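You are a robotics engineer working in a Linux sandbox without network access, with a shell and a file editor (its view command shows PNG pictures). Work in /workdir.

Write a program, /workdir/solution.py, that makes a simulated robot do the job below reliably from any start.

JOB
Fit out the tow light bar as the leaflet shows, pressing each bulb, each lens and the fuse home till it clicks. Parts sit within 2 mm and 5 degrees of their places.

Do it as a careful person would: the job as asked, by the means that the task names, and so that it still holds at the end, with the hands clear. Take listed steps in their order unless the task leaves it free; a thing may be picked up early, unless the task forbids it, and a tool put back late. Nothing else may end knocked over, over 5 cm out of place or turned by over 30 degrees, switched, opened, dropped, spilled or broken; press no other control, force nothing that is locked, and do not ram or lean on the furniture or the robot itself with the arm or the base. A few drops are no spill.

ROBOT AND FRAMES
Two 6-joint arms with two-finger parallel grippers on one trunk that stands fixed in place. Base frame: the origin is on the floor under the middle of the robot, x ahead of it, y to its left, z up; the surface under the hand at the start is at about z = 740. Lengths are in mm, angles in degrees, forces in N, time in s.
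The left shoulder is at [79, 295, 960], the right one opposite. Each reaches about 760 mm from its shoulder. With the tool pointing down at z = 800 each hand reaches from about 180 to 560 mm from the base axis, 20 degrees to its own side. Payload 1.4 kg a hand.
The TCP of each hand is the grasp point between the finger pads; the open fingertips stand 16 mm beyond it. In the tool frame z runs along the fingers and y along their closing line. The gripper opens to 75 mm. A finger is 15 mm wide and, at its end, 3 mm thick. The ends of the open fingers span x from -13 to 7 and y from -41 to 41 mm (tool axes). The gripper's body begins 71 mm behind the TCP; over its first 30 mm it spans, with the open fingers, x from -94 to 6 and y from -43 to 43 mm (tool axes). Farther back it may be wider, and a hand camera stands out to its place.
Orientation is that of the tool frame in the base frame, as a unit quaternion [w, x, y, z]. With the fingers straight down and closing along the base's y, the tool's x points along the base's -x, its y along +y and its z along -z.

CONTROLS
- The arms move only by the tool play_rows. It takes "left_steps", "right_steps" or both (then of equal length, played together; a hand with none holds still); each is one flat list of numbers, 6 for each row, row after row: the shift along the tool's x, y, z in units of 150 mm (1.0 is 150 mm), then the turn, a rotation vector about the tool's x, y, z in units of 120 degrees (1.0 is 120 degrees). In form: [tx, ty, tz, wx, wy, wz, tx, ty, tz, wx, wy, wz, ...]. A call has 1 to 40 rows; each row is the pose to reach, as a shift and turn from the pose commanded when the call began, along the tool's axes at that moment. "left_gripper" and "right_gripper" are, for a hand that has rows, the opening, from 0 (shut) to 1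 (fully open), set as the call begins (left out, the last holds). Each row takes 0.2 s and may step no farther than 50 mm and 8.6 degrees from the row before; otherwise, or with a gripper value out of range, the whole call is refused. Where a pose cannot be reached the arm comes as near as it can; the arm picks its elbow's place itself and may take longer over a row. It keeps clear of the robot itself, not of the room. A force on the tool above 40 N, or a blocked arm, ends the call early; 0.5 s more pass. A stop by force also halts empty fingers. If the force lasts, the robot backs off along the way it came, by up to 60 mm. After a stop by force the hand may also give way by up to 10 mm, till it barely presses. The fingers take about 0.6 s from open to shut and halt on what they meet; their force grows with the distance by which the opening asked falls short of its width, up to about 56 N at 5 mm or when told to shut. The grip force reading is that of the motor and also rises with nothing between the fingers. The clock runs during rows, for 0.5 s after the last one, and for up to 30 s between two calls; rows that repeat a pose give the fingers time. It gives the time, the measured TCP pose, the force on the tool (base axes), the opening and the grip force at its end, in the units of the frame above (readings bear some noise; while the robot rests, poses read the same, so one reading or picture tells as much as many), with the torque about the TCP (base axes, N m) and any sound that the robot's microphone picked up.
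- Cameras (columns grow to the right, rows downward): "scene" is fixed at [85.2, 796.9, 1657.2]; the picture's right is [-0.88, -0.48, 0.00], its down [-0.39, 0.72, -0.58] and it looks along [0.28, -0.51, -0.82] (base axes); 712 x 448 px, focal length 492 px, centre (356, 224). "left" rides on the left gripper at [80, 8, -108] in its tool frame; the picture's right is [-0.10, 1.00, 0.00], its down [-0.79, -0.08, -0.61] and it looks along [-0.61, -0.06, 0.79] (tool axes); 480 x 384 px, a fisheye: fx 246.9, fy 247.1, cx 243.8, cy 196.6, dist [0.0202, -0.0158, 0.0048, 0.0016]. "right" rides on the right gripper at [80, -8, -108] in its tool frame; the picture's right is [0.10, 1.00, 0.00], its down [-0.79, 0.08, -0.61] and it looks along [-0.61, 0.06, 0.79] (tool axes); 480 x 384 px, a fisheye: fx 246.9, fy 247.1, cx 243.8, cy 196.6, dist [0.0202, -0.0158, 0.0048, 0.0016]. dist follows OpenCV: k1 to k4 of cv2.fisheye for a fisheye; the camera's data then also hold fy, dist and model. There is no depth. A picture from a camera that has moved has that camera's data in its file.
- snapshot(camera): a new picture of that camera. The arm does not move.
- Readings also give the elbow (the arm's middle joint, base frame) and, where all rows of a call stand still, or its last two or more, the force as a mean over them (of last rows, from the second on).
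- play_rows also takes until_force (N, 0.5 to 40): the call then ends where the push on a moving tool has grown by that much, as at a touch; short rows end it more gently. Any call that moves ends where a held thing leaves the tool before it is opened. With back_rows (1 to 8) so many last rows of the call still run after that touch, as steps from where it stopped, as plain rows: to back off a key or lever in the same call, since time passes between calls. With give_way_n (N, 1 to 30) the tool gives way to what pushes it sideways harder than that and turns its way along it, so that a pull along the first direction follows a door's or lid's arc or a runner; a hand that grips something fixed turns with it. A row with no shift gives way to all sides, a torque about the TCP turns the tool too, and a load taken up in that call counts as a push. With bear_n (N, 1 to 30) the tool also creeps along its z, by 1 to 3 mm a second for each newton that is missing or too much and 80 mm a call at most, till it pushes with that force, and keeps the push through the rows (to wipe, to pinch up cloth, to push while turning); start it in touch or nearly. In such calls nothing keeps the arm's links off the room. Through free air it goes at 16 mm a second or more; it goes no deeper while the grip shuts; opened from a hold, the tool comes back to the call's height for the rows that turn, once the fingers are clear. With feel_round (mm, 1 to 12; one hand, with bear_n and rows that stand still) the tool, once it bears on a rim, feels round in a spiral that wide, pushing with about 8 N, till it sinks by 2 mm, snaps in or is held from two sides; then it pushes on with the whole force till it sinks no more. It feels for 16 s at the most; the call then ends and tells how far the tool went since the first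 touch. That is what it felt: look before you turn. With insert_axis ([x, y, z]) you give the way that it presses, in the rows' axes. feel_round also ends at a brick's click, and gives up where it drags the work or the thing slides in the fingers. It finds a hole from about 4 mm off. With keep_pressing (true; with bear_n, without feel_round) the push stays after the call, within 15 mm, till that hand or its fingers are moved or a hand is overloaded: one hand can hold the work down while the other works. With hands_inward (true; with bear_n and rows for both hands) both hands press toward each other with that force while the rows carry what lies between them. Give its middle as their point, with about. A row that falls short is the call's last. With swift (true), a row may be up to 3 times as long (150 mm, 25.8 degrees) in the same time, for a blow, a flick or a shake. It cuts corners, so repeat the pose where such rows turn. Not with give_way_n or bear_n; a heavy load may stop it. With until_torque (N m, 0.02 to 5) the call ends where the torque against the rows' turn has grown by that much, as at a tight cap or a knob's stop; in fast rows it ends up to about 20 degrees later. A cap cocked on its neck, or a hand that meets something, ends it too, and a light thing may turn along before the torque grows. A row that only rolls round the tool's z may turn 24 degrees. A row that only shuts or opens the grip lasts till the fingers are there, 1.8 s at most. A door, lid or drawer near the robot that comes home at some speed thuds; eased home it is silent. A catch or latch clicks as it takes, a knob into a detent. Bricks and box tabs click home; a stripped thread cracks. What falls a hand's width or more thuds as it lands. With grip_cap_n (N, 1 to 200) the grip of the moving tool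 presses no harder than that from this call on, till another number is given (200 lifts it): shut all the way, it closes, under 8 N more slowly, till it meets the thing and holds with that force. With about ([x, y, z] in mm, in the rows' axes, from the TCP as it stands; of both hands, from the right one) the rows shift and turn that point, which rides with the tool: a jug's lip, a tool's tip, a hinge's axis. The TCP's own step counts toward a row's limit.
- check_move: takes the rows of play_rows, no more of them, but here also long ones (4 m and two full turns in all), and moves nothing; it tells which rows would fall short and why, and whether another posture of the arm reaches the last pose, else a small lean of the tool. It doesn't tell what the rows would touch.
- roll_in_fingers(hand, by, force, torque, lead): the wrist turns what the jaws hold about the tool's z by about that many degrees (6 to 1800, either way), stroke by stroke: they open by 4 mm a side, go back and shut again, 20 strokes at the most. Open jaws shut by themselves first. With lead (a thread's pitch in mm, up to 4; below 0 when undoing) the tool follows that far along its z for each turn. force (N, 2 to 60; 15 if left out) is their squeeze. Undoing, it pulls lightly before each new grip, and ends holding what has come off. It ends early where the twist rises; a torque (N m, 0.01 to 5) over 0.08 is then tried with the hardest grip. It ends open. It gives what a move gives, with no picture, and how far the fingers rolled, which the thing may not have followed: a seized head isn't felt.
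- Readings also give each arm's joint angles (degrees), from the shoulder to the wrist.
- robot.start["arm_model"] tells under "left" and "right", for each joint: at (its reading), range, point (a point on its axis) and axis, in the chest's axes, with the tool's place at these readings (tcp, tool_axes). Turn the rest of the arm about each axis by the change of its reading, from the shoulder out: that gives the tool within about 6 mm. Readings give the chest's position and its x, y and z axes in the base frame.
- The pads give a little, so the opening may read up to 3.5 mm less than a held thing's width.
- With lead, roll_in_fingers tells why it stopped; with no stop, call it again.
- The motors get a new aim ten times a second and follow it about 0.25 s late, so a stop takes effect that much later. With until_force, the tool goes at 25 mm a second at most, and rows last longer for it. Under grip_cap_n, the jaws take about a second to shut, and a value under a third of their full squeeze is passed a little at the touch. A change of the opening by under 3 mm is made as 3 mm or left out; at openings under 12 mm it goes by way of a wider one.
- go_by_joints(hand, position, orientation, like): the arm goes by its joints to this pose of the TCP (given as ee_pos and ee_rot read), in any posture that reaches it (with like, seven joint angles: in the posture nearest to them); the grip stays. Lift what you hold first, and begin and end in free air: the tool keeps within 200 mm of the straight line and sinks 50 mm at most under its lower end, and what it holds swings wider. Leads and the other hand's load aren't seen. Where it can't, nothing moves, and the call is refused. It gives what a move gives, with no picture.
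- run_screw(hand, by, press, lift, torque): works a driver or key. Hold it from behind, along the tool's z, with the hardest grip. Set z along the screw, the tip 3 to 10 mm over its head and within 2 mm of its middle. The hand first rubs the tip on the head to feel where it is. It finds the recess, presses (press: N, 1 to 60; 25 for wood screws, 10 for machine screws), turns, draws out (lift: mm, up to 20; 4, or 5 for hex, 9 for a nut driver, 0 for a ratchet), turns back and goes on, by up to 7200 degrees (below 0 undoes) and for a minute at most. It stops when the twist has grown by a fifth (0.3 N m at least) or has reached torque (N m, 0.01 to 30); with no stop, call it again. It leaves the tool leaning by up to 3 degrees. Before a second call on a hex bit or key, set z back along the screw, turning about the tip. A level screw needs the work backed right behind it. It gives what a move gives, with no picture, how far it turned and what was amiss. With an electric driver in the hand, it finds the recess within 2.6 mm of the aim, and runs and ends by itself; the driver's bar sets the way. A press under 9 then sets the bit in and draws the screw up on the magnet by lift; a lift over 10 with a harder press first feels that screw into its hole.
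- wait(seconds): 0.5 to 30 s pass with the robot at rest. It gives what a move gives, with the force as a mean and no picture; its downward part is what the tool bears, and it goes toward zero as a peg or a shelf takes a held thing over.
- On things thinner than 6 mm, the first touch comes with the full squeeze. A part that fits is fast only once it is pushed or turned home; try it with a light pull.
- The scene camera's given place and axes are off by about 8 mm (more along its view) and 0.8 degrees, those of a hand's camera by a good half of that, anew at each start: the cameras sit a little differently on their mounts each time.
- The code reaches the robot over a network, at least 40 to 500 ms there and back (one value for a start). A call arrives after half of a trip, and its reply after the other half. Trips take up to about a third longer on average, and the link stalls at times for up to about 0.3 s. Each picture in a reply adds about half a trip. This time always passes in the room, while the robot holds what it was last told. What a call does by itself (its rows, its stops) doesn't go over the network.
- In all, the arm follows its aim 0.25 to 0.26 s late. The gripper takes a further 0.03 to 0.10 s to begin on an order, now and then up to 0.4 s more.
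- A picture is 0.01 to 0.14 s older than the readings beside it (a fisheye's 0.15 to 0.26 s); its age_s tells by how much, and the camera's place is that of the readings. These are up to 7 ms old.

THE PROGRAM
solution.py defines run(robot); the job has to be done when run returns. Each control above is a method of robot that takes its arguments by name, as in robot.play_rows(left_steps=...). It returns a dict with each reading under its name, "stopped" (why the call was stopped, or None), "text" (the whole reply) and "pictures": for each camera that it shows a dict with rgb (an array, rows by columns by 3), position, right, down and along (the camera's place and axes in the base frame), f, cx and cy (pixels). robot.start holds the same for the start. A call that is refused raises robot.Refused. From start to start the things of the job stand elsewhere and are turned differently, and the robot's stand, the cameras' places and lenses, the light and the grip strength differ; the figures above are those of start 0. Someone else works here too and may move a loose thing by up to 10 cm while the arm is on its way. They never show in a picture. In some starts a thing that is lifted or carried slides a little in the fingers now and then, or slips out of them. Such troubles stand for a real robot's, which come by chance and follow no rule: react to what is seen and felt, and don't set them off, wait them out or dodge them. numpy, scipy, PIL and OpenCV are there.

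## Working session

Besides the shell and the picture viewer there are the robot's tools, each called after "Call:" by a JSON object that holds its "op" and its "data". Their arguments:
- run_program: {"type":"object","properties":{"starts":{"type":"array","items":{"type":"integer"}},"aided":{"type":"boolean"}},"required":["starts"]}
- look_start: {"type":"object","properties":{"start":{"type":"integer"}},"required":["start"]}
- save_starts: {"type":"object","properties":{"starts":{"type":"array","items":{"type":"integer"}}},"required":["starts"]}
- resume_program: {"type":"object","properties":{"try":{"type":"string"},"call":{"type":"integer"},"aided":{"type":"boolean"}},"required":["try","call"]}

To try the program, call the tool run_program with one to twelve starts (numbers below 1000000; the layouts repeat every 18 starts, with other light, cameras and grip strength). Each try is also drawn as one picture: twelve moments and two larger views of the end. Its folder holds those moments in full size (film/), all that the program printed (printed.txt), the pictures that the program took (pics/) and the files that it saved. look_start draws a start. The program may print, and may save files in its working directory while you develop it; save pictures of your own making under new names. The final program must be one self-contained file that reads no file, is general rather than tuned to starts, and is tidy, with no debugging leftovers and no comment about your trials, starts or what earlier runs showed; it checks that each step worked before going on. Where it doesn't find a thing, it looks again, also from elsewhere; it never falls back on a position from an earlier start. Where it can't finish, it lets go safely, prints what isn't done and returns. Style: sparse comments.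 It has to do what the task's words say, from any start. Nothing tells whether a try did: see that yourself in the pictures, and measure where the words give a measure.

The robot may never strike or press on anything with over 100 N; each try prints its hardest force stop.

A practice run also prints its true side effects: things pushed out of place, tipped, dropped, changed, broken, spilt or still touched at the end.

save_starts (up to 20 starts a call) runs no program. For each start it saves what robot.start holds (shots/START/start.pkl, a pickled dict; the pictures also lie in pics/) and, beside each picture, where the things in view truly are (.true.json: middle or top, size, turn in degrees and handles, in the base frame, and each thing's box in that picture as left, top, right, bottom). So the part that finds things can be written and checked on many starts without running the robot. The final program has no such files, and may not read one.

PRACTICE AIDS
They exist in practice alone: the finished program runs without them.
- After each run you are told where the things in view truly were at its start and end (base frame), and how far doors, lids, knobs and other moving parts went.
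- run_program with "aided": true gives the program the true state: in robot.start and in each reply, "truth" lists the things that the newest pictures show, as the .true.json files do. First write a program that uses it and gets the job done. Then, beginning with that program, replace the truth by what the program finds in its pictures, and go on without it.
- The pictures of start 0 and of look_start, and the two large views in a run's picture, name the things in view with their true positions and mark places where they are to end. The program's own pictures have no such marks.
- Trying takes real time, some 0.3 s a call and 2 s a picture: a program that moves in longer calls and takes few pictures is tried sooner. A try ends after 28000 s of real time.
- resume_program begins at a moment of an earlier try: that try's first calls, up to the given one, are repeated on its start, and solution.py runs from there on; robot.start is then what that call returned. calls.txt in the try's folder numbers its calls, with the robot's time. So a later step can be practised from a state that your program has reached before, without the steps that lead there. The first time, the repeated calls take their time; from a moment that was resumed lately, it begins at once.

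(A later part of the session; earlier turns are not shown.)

Call:
{"op": "run_program", "data": {"starts": [600,601,602,603,604,605,606,607,608,609,610,611], "aided": false}}

```text
start 600: the program ran to its end; ended at 1564 s after 826 calls; force stops 0; side effects: none; picture: runs/044_start600/film.png
truly, at the start (base frame, mm): reflector cup middle [314.0, 269.0, 748.0], turned -140.0 degrees; reflector cup middle [602.0, 434.0, 748.0], turned 167.0 degrees; reflector cup middle [563.0, -367.0, 748.0], turned -9.0 degrees; reflector cup middle [464.0, 410.0, 748.0], turned 28.0 degrees; reflector cup middle [626.0, -280.0, 748.0], turned -21.0 degrees; push-in bulb middle [307.0, 50.0, 751.0], turned 121.0 degrees; amber beehive lens middle [342.0, -186.0, 768.0], turned 171.0 degrees; push-in bulb middle [353.0, 84.0, 751.0], turned 178.0 degrees; red beehive lens middle [523.0, 259.0, 768.0], turned 21.0 degrees; push-in bulb middle [313.0, -31.0, 751.0], turned 47.0 degrees; white beehive lens middle [299.0, -272.0, 768.0], turned 162.0 degrees; push-in bulb middle [302.0, 203.0, 751.0], turned 117.0 degrees; red beehive lens middle [657.0, -456.0, 768.0], turned -63.0 degrees; push-in bulb middle [629.0, -1.0, 751.0], turned 33.0 degrees; amber beehive lens middle [614.0, 246.0, 768.0], turned -67.0 degrees; green fuse middle [367.0, -90.0, 744.0], turned 140.0 degrees
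truly, at the end (base frame, mm): amber beehive lens middle [560.0, -185.0, 809.0], turned 173.0 degrees; red beehive lens middle [560.0, 70.0, 809.0], turned 37.0 degrees; white beehive lens middle [560.0, -15.0, 809.0], turned -152.0 degrees; red beehive lens middle [560.0, -100.0, 809.0], turned -35.0 degrees; amber beehive lens middle [560.0, 155.0, 809.0], turned -94.0 degrees; green fuse middle [560.0, -260.0, 797.0], turned 89.0 degrees
Setback: the cup is not between the fingers as it should be
All parts are fitted.

start 601: the program ran to its end; ended at 1689 s after 861 calls; force stops 0; side effects: none; picture: runs/044_start601/film.png
truly, at the start (base frame, mm): reflector cup middle [588.0, 252.0, 748.0], turned -57.0 degrees; reflector cup middle [335.0, 139.0, 748.0], turned 87.0 degrees; reflector cup middle [273.0, -473.0, 748.0], turned -152.0 degrees; reflector cup middle [292.0, 320.0, 748.0], turned -57.0 degrees; reflector cup middle [444.0, -447.0, 748.0], turned 87.0 degrees; push-in bulb middle [354.0, -75.0, 751.0], turned 104.0 degrees; amber beehive lens middle [243.0, -346.0, 768.0], turned 68.0 degrees; push-in bulb middle [250.0, 26.0, 751.0], turned -59.0 degrees; red beehive lens middle [578.0, 40.0, 768.0], turned 125.0 degrees; push-in bulb middle [267.0, -129.0, 751.0], turned -148.0 degrees; white beehive lens middle [351.0, -407.0, 768.0], turned 96.0 degrees; push-in bulb middle [259.0, -69.0, 751.0], turned -52.0 degrees; red beehive lens middle [606.0, -413.0, 768.0], turned -37.0 degrees; push-in bulb middle [407.0, -249.0, 751.0], turned 120.0 degrees; amber beehive lens middle [415.0, 203.0, 768.0], turned 152.0 degrees; green fuse middle [314.0, 25.0, 744.0], turned -13.0 degrees
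truly, at the end (base frame, mm): red beehive lens middle [510.0, 70.0, 809.0], turned 94.0 degrees; amber beehive lens middle [510.0, 155.0, 809.0], turned 131.0 degrees; green fuse middle [510.0, -260.0, 797.0], turned 90.0 degrees
All parts are fitted.

start 602: the program ran to its end; ended at 1960 s after 1015 calls; force stops 0; side effects: none; picture: runs/044_start602/film.png
truly, at the start (base frame, mm): reflector cup middle [612.0, 418.0, 748.0], turned -75.0 degrees; reflector cup middle [389.0, 368.0, 748.0], turned -67.0 degrees; reflector cup middle [687.0, -168.0, 748.0], turned -158.0 degrees; reflector cup middle [624.0, 570.0, 748.0], turned -71.0 degrees; reflector cup middle [532.0, -360.0, 748.0], turned -35.0 degrees; push-in bulb middle [622.0, 106.0, 751.0], turned 66.0 degrees; amber beehive lens middle [423.0, -336.0, 768.0], turned -1.0 degrees; push-in bulb middle [485.0, 33.0, 751.0], turned 115.0 degrees; red beehive lens middle [467.0, 345.0, 768.0], turned -88.0 degrees; push-in bulb middle [363.0, 52.0, 751.0], turned 146.0 degrees; white beehive lens middle [376.0, -190.0, 768.0], turned -66.0 degrees; push-in bulb middle [640.0, 309.0, 751.0], turned 34.0 degrees; red beehive lens middle [340.0, 197.0, 768.0], turned -72.0 degrees; push-in bulb middle [519.0, -225.0, 751.0], turned -142.0 degrees; amber beehive lens middle [371.0, 522.0, 768.0], turned 93.0 degrees; green fuse middle [336.0, -21.0, 744.0], turned -74.0 degrees
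truly, at the end (base frame, mm): amber beehive lens middle [560.0, -35.0, 809.0], turned -37.0 degrees; red beehive lens middle [560.0, 50.0, 809.0], turned -116.0 degrees; white beehive lens middle [560.0, 135.0, 809.0], turned -21.0 degrees; red beehive lens middle [560.0, 220.0, 809.0], turned -72.0 degrees; amber beehive lens middle [560.0, 305.0, 809.0], turned 63.0 degrees; green fuse middle [560.0, -110.0, 797.0], turned 90.0 degrees
Setback: right arm: stopped in row 11 (right hand): the held thing left the tool; the commanded pose is now the measured one
Setback: lost the amber lens
Setback: no amber lens is in sight and in reach
Setback: the fuse is not between the fingers as it should be
All parts are fitted.

start 603: the program ran to its end; ended at 1609 s after 873 calls; force stops 0; side effects: none; picture: runs/044_start603/film.png
truly, at the start (base frame, mm): reflector cup middle [336.0, 501.0, 748.0], turned 96.0 degrees; reflector cup middle [398.0, 377.0, 748.0], turned 148.0 degrees; reflector cup middle [503.0, -269.0, 748.0], turned 52.0 degrees; reflector cup middle [623.0, 543.0, 748.0], turned 37.0 degrees; reflector cup middle [685.0, -355.0, 748.0], turned 7.0 degrees; push-in bulb middle [492.0, 44.0, 751.0], turned -48.0 degrees; amber beehive lens middle [267.0, -218.0, 768.0], turned 85.0 degrees; push-in bulb middle [392.0, 133.0, 751.0], turned 25.0 degrees; red beehive lens middle [612.0, 395.0, 768.0], turned 24.0 degrees; push-in bulb middle [398.0, 269.0, 751.0], turned -176.0 degrees; white beehive lens middle [398.0, -306.0, 768.0], turned 163.0 degrees; push-in bulb middle [349.0, -167.0, 751.0], turned 135.0 degrees; red beehive lens middle [455.0, -181.0, 768.0], turned 8.0 degrees; push-in bulb middle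 [602.0, -242.0, 751.0], turned 13.0 degrees; amber beehive lens middle [292.0, 199.0, 768.0], turned -144.0 degrees; green fuse middle [331.0, -49.0, 744.0], turned -61.0 degrees
truly, at the end (base frame, mm): amber beehive lens middle [560.0, 255.0, 809.0], turned 160.0 degrees; red beehive lens middle [560.0, 170.0, 809.0], turned -1.0 degrees; white beehive lens middle [560.0, 85.0, 809.0], turned -169.0 degrees; red beehive lens middle [560.0, 0.0, 809.0], turned 25.0 degrees; amber beehive lens middle [560.0, -85.0, 809.0], turned 170.0 degrees; green fuse middle [560.0, -160.0, 797.0], turned 91.0 degrees
Setback: no bulb is in sight and in reach
All parts are fitted.

start 604: the program ran to its end; ended at 1201 s after 716 calls; force stops 0; side effects: none; picture: runs/044_start604/film.png
truly, at the start (base frame, mm): reflector cup middle [663.0, 480.0, 748.0], turned -118.0 degrees; reflector cup middle [517.0, 601.0, 748.0], turned 6.0 degrees; reflector cup middle [427.0, -243.0, 748.0], turned -81.0 degrees; reflector cup middle [286.0, 483.0, 748.0], turned -115.0 degrees; reflector cup middle [685.0, -177.0, 748.0], turned 137.0 degrees; push-in bulb middle [435.0, 451.0, 751.0], turned -57.0 degrees; amber beehive lens middle [589.0, -313.0, 768.0], turned 42.0 degrees; push-in bulb middle [311.0, 59.0, 751.0], turned -152.0 degrees; red beehive lens middle [312.0, 226.0, 768.0], turned -61.0 degrees; push-in bulb middle [392.0, -154.0, 751.0], turned -170.0 degrees; white beehive lens middle [308.0, -242.0, 768.0], turned -101.0 degrees; push-in bulb middle [243.0, 102.0, 751.0], turned 123.0 degrees; red beehive lens middle [488.0, -175.0, 768.0], turned -178.0 degrees; push-in bulb middle [383.0, 361.0, 751.0], turned -87.0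 degrees; amber beehive lens middle [526.0, 404.0, 768.0], turned -122.0 degrees; green fuse middle [299.0, -63.0, 744.0], turned 150.0 degrees
truly, at the end (base frame, mm): amber beehive lens middle [510.0, -35.0, 809.0], turned 72.0 degrees; red beehive lens middle [510.0, 220.0, 809.0], turned -46.0 degrees; white beehive lens middle [510.0, 135.0, 809.0], turned -70.0 degrees; red beehive lens middle [510.0, 50.0, 809.0], turned 153.0 degrees; amber beehive lens middle [510.0, 305.0, 809.0], turned 177.0 degrees; green fuse middle [510.0, -110.0, 797.0], turned 90.0 degrees
All parts are fitted.

start 605: the program ran to its end; ended at 1530 s after 923 calls; force stops 0; side effects: none; picture: runs/044_start605/film.png
truly, at the start (base frame, mm): reflector cup middle [509.0, 115.0, 748.0], turned 9.0 degrees; reflector cup middle [296.0, 0.0, 748.0], turned -87.0 degrees; reflector cup middle [380.0, -562.0, 748.0], turned -29.0 degrees; reflector cup middle [391.0, 161.0, 748.0], turned -113.0 degrees; reflector cup middle [479.0, -624.0, 748.0], turned -82.0 degrees; push-in bulb middle [258.0, -311.0, 751.0], turned -158.0 degrees; amber beehive lens middle [257.0, -478.0, 768.0], turned 123.0 degrees; push-in bulb middle [411.0, -3.0, 751.0], turned -148.0 degrees; red beehive lens middle [276.0, -156.0, 768.0], turned -90.0 degrees; push-in bulb middle [587.0, -175.0, 751.0], turned -26.0 degrees; white beehive lens middle [487.0, -475.0, 768.0], turned 80.0 degrees; push-in bulb middle [416.0, -372.0, 751.0], turned 147.0 degrees; red beehive lens middle [704.0, -466.0, 768.0], turned -62.0 degrees; push-in bulb middle [255.0, -253.0, 751.0], turned 173.0 degrees; amber beehive lens middle [512.0, 200.0, 768.0], turned 119.0 degrees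; green fuse middle [354.0, -148.0, 744.0], turned -85.0 degrees
truly, at the end (base frame, mm): reflector cup middle [510.0, -335.0, 788.0], turned -45.0 degrees; amber beehive lens middle [510.0, -335.0, 809.0], turned -178.0 degrees; red beehive lens middle [510.0, -80.0, 809.0], turned -104.0 degrees; white beehive lens middle [510.0, -165.0, 809.0], turned 169.0 degrees; push-in bulb middle [510.0, -335.0, 806.0], turned -65.0 degrees; red beehive lens middle [510.0, -250.0, 809.0], turned -77.0 degrees; amber beehive lens middle [510.0, 5.0, 809.0], turned 105.0 degrees; green fuse middle [510.0, -410.0, 797.0], turned 90.0 degrees; scrap tray middle [422.0, 865.0, 755.0], turned -90.0 degrees
Setback: the cup is not between the fingers as it should be
All parts are fitted.

start 606: the program ran to its end; ended at 1319 s after 787 calls; force stops 0; side effects: none; picture: runs/044_start606/film.png
truly, at the start (base frame, mm): reflector cup middle [491.0, 408.0, 748.0], turned 21.0 degrees; reflector cup middle [322.0, 18.0, 748.0], turned -88.0 degrees; reflector cup middle [177.0, -196.0, 748.0], turned 18.0 degrees; reflector cup middle [585.0, 445.0, 748.0], turned 47.0 degrees; reflector cup middle [286.0, -159.0, 748.0], turned 25.0 degrees; push-in bulb middle [279.0, 169.0, 751.0], turned 95.0 degrees; amber beehive lens middle [704.0, -403.0, 768.0], turned 162.0 degrees; push-in bulb middle [440.0, -86.0, 751.0], turned 59.0 degrees; red beehive lens middle [312.0, 385.0, 768.0], turned 94.0 degrees; push-in bulb middle [294.0, -57.0, 751.0], turned 161.0 degrees; white beehive lens middle [345.0, -453.0, 768.0], turned 17.0 degrees; push-in bulb middle [208.0, 94.0, 751.0], turned -137.0 degrees; red beehive lens middle [514.0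, -299.0, 768.0], turned -18.0 degrees; push-in bulb middle [289.0, 243.0, 751.0], turned 136.0 degrees; amber beehive lens middle [610.0, 186.0, 768.0], turned -155.0 degrees; green fuse middle [419.0, -312.0, 744.0], turned 30.0 degrees
truly, at the end (base frame, mm): reflector cup middle [509.0, -135.0, 788.0], turned -121.0 degrees; amber beehive lens middle [510.0, -135.0, 809.0], turned -170.0 degrees; red beehive lens middle [510.0, 120.0, 809.0], turned 49.0 degrees; white beehive lens middle [510.0, 35.0, 809.0], turned 78.0 degrees; red beehive lens middle [510.0, -50.0, 809.0], turned 27.0 degrees; push-in bulb middle [510.0, -135.0, 806.0], turned 137.0 degrees; amber beehive lens middle [510.0, 205.0, 809.0], turned -156.0 degrees; green fuse middle [510.0, -210.0, 797.0], turned 89.0 degrees
Setback: the amber lens is no longer there
All parts are fitted.

start 607: the program ran to its end; ended at 1609 s after 904 calls; force stops 0; side effects: none; picture: runs/044_start607/film.png
truly, at the start (base frame, mm): reflector cup middle [680.0, 345.0, 748.0], turned -139.0 degrees; reflector cup middle [360.0, 404.0, 748.0], turned -78.0 degrees; reflector cup middle [370.0, -255.0, 748.0], turned 179.0 degrees; reflector cup middle [269.0, 227.0, 748.0], turned 13.0 degrees; reflector cup middle [560.0, -473.0, 748.0], turned 160.0 degrees; push-in bulb middle [559.0, 292.0, 751.0], turned -164.0 degrees; amber beehive lens middle [454.0, -501.0, 768.0], turned 174.0 degrees; push-in bulb middle [342.0, -140.0, 751.0], turned -91.0 degrees; red beehive lens middle [590.0, 422.0, 768.0], turned -108.0 degrees; push-in bulb middle [334.0, 77.0, 751.0], turned -82.0 degrees; white beehive lens middle [677.0, -220.0, 768.0], turned -38.0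 degrees; push-in bulb middle [360.0, 143.0, 751.0], turned -165.0 degrees; red beehive lens middle [442.0, -271.0, 768.0], turned 154.0 degrees; push-in bulb middle [613.0, 91.0, 751.0], turned -158.0 degrees; amber beehive lens middle [451.0, 296.0, 768.0], turned 93.0 degrees; green fuse middle [553.0, -372.0, 744.0], turned 90.0 degrees
truly, at the end (base frame, mm): reflector cup middle [560.0, -185.0, 788.0], turned -172.0 degrees; amber beehive lens middle [560.0, -185.0, 809.0], turned -138.0 degrees; red beehive lens middle [560.0, 70.0, 809.0], turned -152.0 degrees; white beehive lens middle [560.0, -15.0, 809.0], turned -6.0 degrees; red beehive lens middle [560.0, -100.0, 809.0], turned 170.0 degrees; push-in bulb middle [560.0, -185.0, 806.0], turned -175.0 degrees; amber beehive lens middle [560.0, 155.0, 809.0], turned 77.0 degrees; green fuse middle [560.0, -260.0, 798.0], turned 90.0 degrees
Setback: the fingers do not get round the part
Setback: no room to take the bulb this way
Setback: the fingers do not get round the part
All parts are fitted.

start 608: the program ran to its end; ended at 1882 s after 879 calls; force stops 0; side effects: none; picture: runs/044_start608/film.png
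truly, at the start (base frame, mm): reflector cup middle [657.0, 323.0, 748.0], turned 119.0 degrees; reflector cup middle [325.0, 380.0, 748.0], turned -70.0 degrees; reflector cup middle [474.0, -269.0, 748.0], turned 21.0 degrees; reflector cup middle [479.0, 230.0, 748.0], turned -150.0 degrees; reflector cup middle [278.0, -273.0, 748.0], turned -92.0 degrees; push-in bulb middle [383.0, -279.0, 751.0], turned -124.0 degrees; amber beehive lens middle [495.0, -411.0, 768.0], turned 41.0 degrees; push-in bulb middle [336.0, 134.0, 751.0], turned -177.0 degrees; red beehive lens middle [572.0, 265.0, 768.0], turned -47.0 degrees; push-in bulb middle [336.0, -57.0, 751.0], turned 89.0 degrees; white beehive lens middle [515.0, -530.0, 768.0], turned 83.0 degrees; push-in bulb middle [492.0, 55.0, 751.0], turned -142.0 degrees; red beehive lens middle [304.0, -152.0, 768.0], turned 42.0 degrees; push-in bulb middle [393.0, -158.0, 751.0], turned -109.0 degrees; amber beehive lens middle [415.0, 337.0, 768.0], turned 60.0 degrees; green fuse middle [635.0, -89.0, 744.0], turned 156.0 degrees
truly, at the end (base frame, mm): amber beehive lens middle [560.0, -185.0, 809.0], turned 71.0 degrees; red beehive lens middle [560.0, 70.0, 809.0], turned -72.0 degrees; white beehive lens middle [560.0, -15.0, 809.0], turned 141.0 degrees; red beehive lens middle [560.0, -100.0, 809.0], turned 11.0 degrees; amber beehive lens middle [560.0, 155.0, 809.0], turned 44.0 degrees; green fuse middle [560.0, -260.0, 797.0], turned 90.0 degrees
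Setback: the fingers do not get round the part
All parts are fitted.

start 609: the program ran to its end; ended at 1469 s after 834 calls; force stops 0; side effects: none; picture: runs/044_start609/film.png
truly, at the start (base frame, mm): reflector cup middle [471.0, 193.0, 748.0], turned -3.0 degrees; reflector cup middle [234.0, 72.0, 748.0], turned -160.0 degrees; reflector cup middle [295.0, -305.0, 748.0], turned -64.0 degrees; reflector cup middle [663.0, 189.0, 748.0], turned 18.0 degrees; reflector cup middle [574.0, -243.0, 748.0], turned 99.0 degrees; push-in bulb middle [433.0, 46.0, 751.0], turned -25.0 degrees; amber beehive lens middle [256.0, -533.0, 768.0], turned 158.0 degrees; push-in bulb middle [441.0, -182.0, 751.0], turned 90.0 degrees; red beehive lens middle [291.0, -129.0, 768.0], turned -31.0 degrees; push-in bulb middle [574.0, 12.0, 751.0], turned 135.0 degrees; white beehive lens middle [660.0, -453.0, 768.0], turned -115.0 degrees; push-in bulb middle [411.0, -303.0, 751.0], turned -87.0 degrees; red beehive lens middle [396.0, -509.0, 768.0], turned 165.0 degrees; push-in bulb middle [392.0, 165.0, 751.0], turned -108.0 degrees; amber beehive lens middle [341.0, 320.0, 768.0], turned 93.0 degrees; green fuse middle [328.0, -14.0, 744.0], turned 91.0 degrees
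truly, at the end (base frame, mm): reflector cup middle [510.0, -235.0, 788.0], turned 113.0 degrees; push-in bulb middle [510.0, -235.0, 806.0], turned -156.0 degrees; amber beehive lens middle [510.0, -235.0, 809.0], turned -114.0 degrees; red beehive lens middle [510.0, 20.0, 809.0], turned 0.0 degrees; white beehive lens middle [510.0, -65.0, 809.0], turned -71.0 degrees; red beehive lens middle [510.0, -150.0, 809.0], turned -151.0 degrees; amber beehive lens middle [510.0, 105.0, 809.0], turned 61.0 degrees; green fuse middle [510.0, -310.0, 797.0], turned 90.0 degrees
Setback: the cup is not between the fingers as it should be
Setback: the fingers do not get round the part
All parts are fitted.

start 610: the program ran to its end; ended at 1540 s after 898 calls; force stops 0; side effects: none; picture: runs/044_start610/film.png
truly, at the start (base frame, mm): reflector cup middle [242.0, 43.0, 748.0], turned 47.0 degrees; reflector cup middle [477.0, 69.0, 748.0], turned -15.0 degrees; reflector cup middle [566.0, -625.0, 748.0], turned 172.0 degrees; reflector cup middle [649.0, -111.0, 748.0], turned 173.0 degrees; reflector cup middle [579.0, -714.0, 748.0], turned 118.0 degrees; push-in bulb middle [298.0, -402.0, 751.0], turned -146.0 degrees; amber beehive lens middle [225.0, -562.0, 768.0], turned -85.0 degrees; push-in bulb middle [576.0, -308.0, 751.0], turned 20.0 degrees; red beehive lens middle [584.0, 88.0, 768.0], turned 43.0 degrees; push-in bulb middle [441.0, -145.0, 751.0], turned -62.0 degrees; white beehive lens middle [339.0, -625.0, 768.0], turned 33.0 degrees; push-in bulb middle [480.0, -584.0, 751.0], turned 41.0 degrees; red beehive lens middle [414.0, -508.0, 768.0], turned -1.0 degrees; push-in bulb middle [341.0, -493.0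, 751.0], turned 14.0 degrees; amber beehive lens middle [206.0, -120.0, 768.0], turned 174.0 degrees; green fuse middle [576.0, -142.0, 744.0], turned 62.0 degrees
truly, at the end (base frame, mm): reflector cup middle [510.0, -350.0, 788.0], turned -43.0 degrees; reflector cup middle [510.0, -435.0, 788.0], turned -177.0 degrees; reflector cup middle [510.0, -265.0, 788.0], turned 132.0 degrees; reflector cup middle [510.0, -180.0, 788.0], turned 162.0 degrees; push-in bulb middle [510.0, -435.0, 806.0], turned 171.0 degrees; amber beehive lens middle [510.0, -95.0, 809.0], turned -25.0 degrees; push-in bulb middle [510.0, -265.0, 806.0], turned 107.0 degrees; red beehive lens middle [510.0, -180.0, 809.0], turned 28.0 degrees; white beehive lens middle [510.0, -265.0, 809.0], turned 93.0 degrees; push-in bulb middle [510.0, -180.0, 806.0], turned -167.0 degrees; red beehive lens middle [510.0, -350.0, 809.0], turned 14.0 degrees; amber beehive lens middle [510.0, -435.0, 809.0], turned 97.0 degrees; green fuse middle [510.0, -510.0, 797.0], turned 91.0 degrees; bulb block middle [393.0, -287.0, 749.0], turned -90.0 degrees
Setback: right arm: held back
All parts are fitted.

start 611: the program ran to its end; ended at 1419 s after 854 calls; force stops 0; side effects: none; picture: runs/044_start611/film.png
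truly, at the start (base frame, mm): reflector cup middle [554.0, 72.0, 748.0], turned 66.0 degrees; reflector cup middle [477.0, 162.0, 748.0], turned -169.0 degrees; reflector cup middle [505.0, -525.0, 748.0], turned 93.0 degrees; reflector cup middle [468.0, 98.0, 748.0], turned 98.0 degrees; reflector cup middle [424.0, -553.0, 748.0], turned 110.0 degrees; push-in bulb middle [292.0, -62.0, 751.0], turned 16.0 degrees; amber beehive lens middle [534.0, -636.0, 768.0], turned 4.0 degrees; push-in bulb middle [371.0, -49.0, 751.0], turned -177.0 degrees; red beehive lens middle [494.0, 267.0, 768.0], turned 2.0 degrees; push-in bulb middle [486.0, -261.0, 751.0], turned 179.0 degrees; white beehive lens middle [324.0, -230.0, 768.0], turned -48.0 degrees; push-in bulb middle [622.0, -355.0, 751.0], turned 102.0 degrees; red beehive lens middle [283.0, -447.0, 768.0], turned -16.0 degrees; push-in bulb middle [493.0, -109.0, 751.0], turned 91.0 degrees; amber beehive lens middle [352.0, -117.0, 768.0], turned 88.0 degrees; green fuse middle [623.0, -288.0, 744.0], turned -180.0 degrees
truly, at the end (base frame, mm): reflector cup middle [560.0, -45.0, 788.0], turned 177.0 degrees; reflector cup middle [560.0, -385.0, 788.0], turned 167.0 degrees; reflector cup middle [561.0, -130.0, 788.0], turned 68.0 degrees; push-in bulb middle [560.0, -130.0, 806.0], turned 123.0 degrees; amber beehive lens middle [560.0, -45.0, 809.0], turned 61.0 degrees; red beehive lens middle [560.0, -130.0, 809.0], turned -27.0 degrees; white beehive lens middle [560.0, -215.0, 809.0], turned -47.0 degrees; push-in bulb middle [560.0, -45.0, 806.0], turned -158.0 degrees; red beehive lens middle [560.0, -300.0, 809.0], turned 44.0 degrees; push-in bulb middle [560.0, -385.0, 806.0], turned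 -165.0 degrees; amber beehive lens middle [560.0, -385.0, 809.0], turned 42.0 degrees; green fuse middle [560.0, -460.0, 797.0], turned 90.0 degrees; scrap tray middle [472.0, 815.0, 755.0], turned -90.0 degrees
All parts are fitted.
```

```bash
cd /workdir && cmp solution.py bak/final_d.py && echo same; for s in 600 601 602 603 604 605 606 607 608 609 610 611; do echo "== $s: clicks $(grep -ci click runs/044_start$s/calls.txt) thuds $(grep -ci thud runs/044_start$s/calls.txt) pics $(ls runs/044_start$s/pics/*.png | wc -l)"; done; ls runs/044_start601/film; tail -5 runs/044_start601/calls.txt | cut -c1-300; cat sheet.py
```

```text
same
== 600: clicks 0 thuds 0 pics 123
== 601: clicks 0 thuds 0 pics 135
== 602: clicks 0 thuds 0 pics 168
== 603: clicks 0 thuds 0 pics 145
== 604: clicks 0 thuds 0 pics 111
== 605: clicks 0 thuds 0 pics 141
== 606: clicks 0 thuds 0 pics 131
== 607: clicks 0 thuds 0 pics 151
== 608: clicks 0 thuds 0 pics 131
== 609: clicks 0 thuds 0 pics 139
== 610: clicks 0 thuds 0 pics 140
== 611: clicks 0 thuds 0 pics 131
00_0s.png
01_47s.png
02_84s.png
03_151s.png
04_269s.png
05_374s.png
06_602s.png
07_780s.png
08_971s.png
09_1196s.png
10_1398s.png
11_1689s.png
857 1679.5 s play_rows
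858 1681.1 s play_rows
859 1682.9 s play_rows
860 1684.5 s play_rows
861 1688.8 s play_rows
import sys, glob, re, cv2, numpy as np
run, a, b, out = sys.argv[1], int(sys.argv[2]), int(sys.argv[3]), sys.argv[4]
files = sorted((int(re.search(r'/(\d+)_', f.split('pics')[1])[1]), f) for f in glob.glob(f'runs/{run}/pics/*.png'))
ims = []
for n, f in files:
    if a <= n <= b and 'scene' not in f:
        im = cv2.imread(f); cv2.putText(im, f.split('/')[-1], (5, 20), 0, 0.7, (0, 255, 255), 2); ims.append(im)
cols = 4
while len(ims) % cols: ims.append(np.zeros_like(ims[0]))
cv2.imwrite(out, np.vstack([np.hstack(ims[i:i+cols]) for i in range(0, len(ims), cols)]))
print(len(ims))
```

View /workdir/runs/044_start601/film.png

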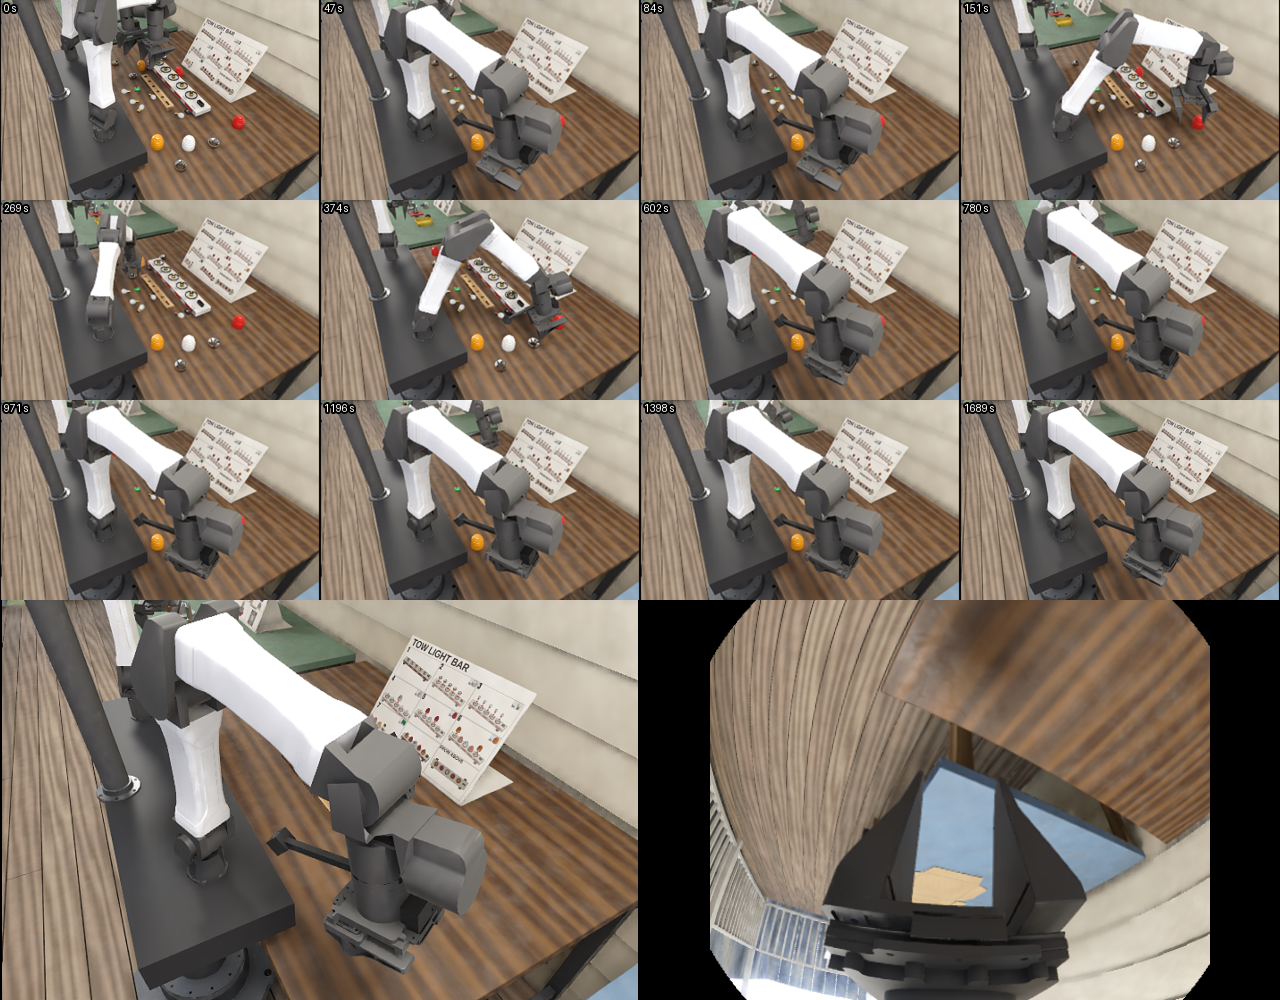

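View /workdir/runs/044_start602/film.png

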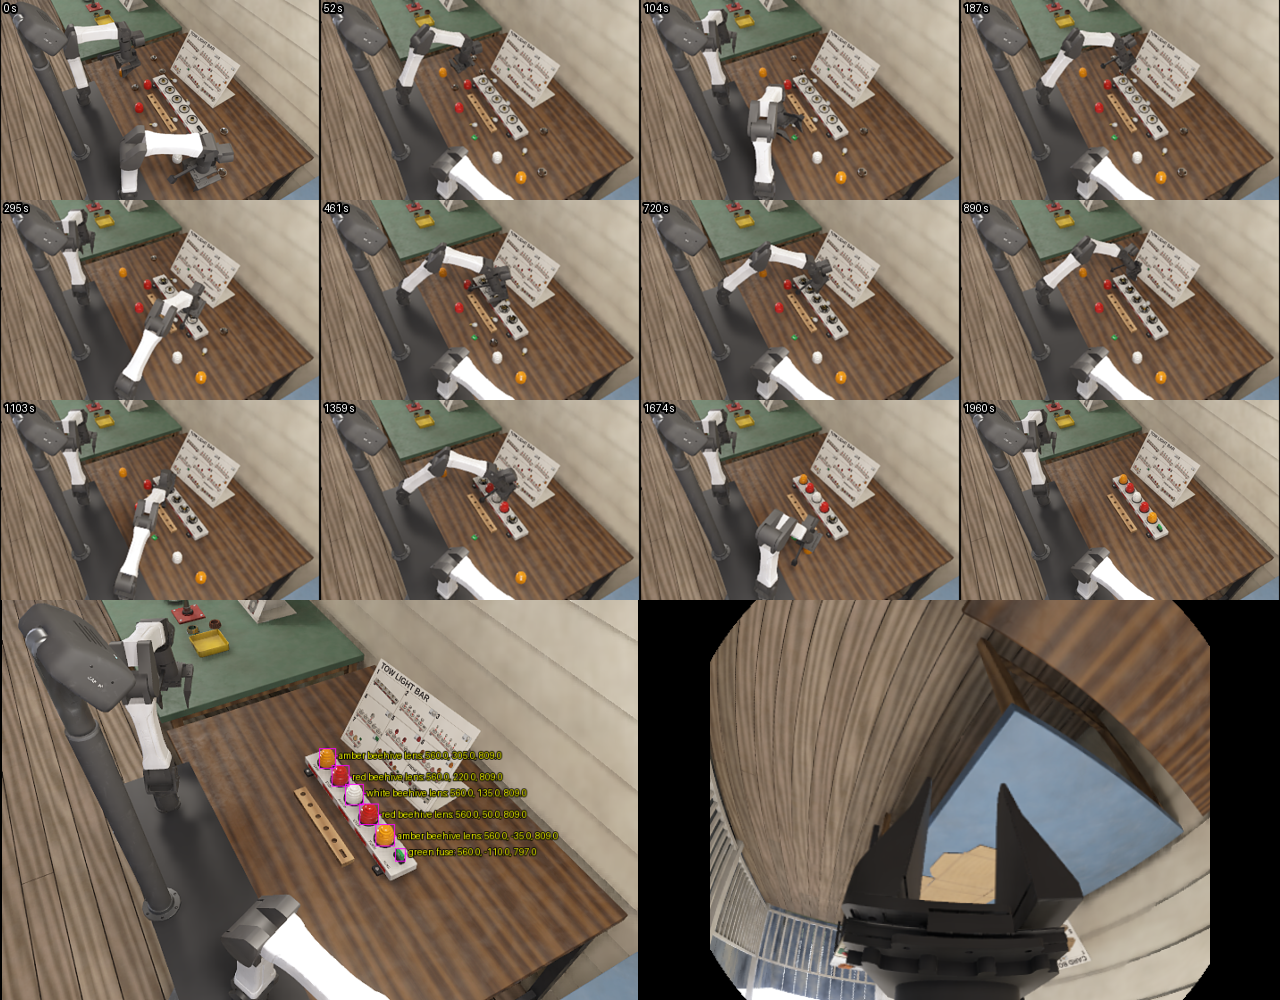

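```bash
cd /workdir && ls runs/044_start601/pics/*.png | sed 's/.*\///' | sort -n | tail -14 | tr '\n' ' '; python - <<'E'
import glob,re,cv2,numpy as np
fs=sorted((int(f.split('/')[-1].split('_')[0]),f) for f in glob.glob('runs/044_start601/pics/*.png'))
fs=[f for n,f in fs if 'scene' not in f][-12:]
ims=[]
for f in fs:
    im=cv2.imread(f); cv2.putText(im,f.split('/')[-1],(5,20),0,0.7,(0,255,255),2); ims.append(im)
cv2.imwrite('chk601.png',np.vstack([np.hstack(ims[i:i+4]) for i in range(0,12,4)]))
rows=[]
for s in (600,603,604,605,606,607,608,609,610,611):
    im=cv2.imread(f'runs/044_start{s}/film.png')[600:,:640].copy(); cv2.putText(im,str(s),(5,30),0,1,(0,255,255),2); rows.append(im)
rows+= [np.zeros_like(rows[0])]*2
cv2.imwrite('chk_ends.png',np.vstack([np.hstack(rows[i:i+3]) for i in range(0,12,3)]))
E
grep -n -i "click" solution.py | head -20
```

```text
785_left.png 792_left.png 807_left.png 820_right.png 827_right.png 830_right.png 848_right.png 864_left.png 873_left.png 881_left.png 885_right.png 892_right.png 897_right.png 912_right.png 979:        self.clicks = 0
1030:        self.clicks += bool(re.search("heard.*(snap|click)", reply["text"]))
1458:        self.clicks = 0             # those heard before it came to the bar
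1731:        """Pushes straight down from a pose, harder and harder till something clicks, steering against any drift."""
1735:            if self.has_clicked() or gap[2] < -18 or norm(gap[:2]) > 12:
1776:    def has_clicked(self):
1777:        return sum(arm.clicks for arm in self.arms) > self.clicks
1806:            if there and np.allclose(part.pose, slot.pose) if slot.kind is CUP else self.has_clicked():
1873:        self.clicks = sum(arm.clicks for arm in self.arms)
```

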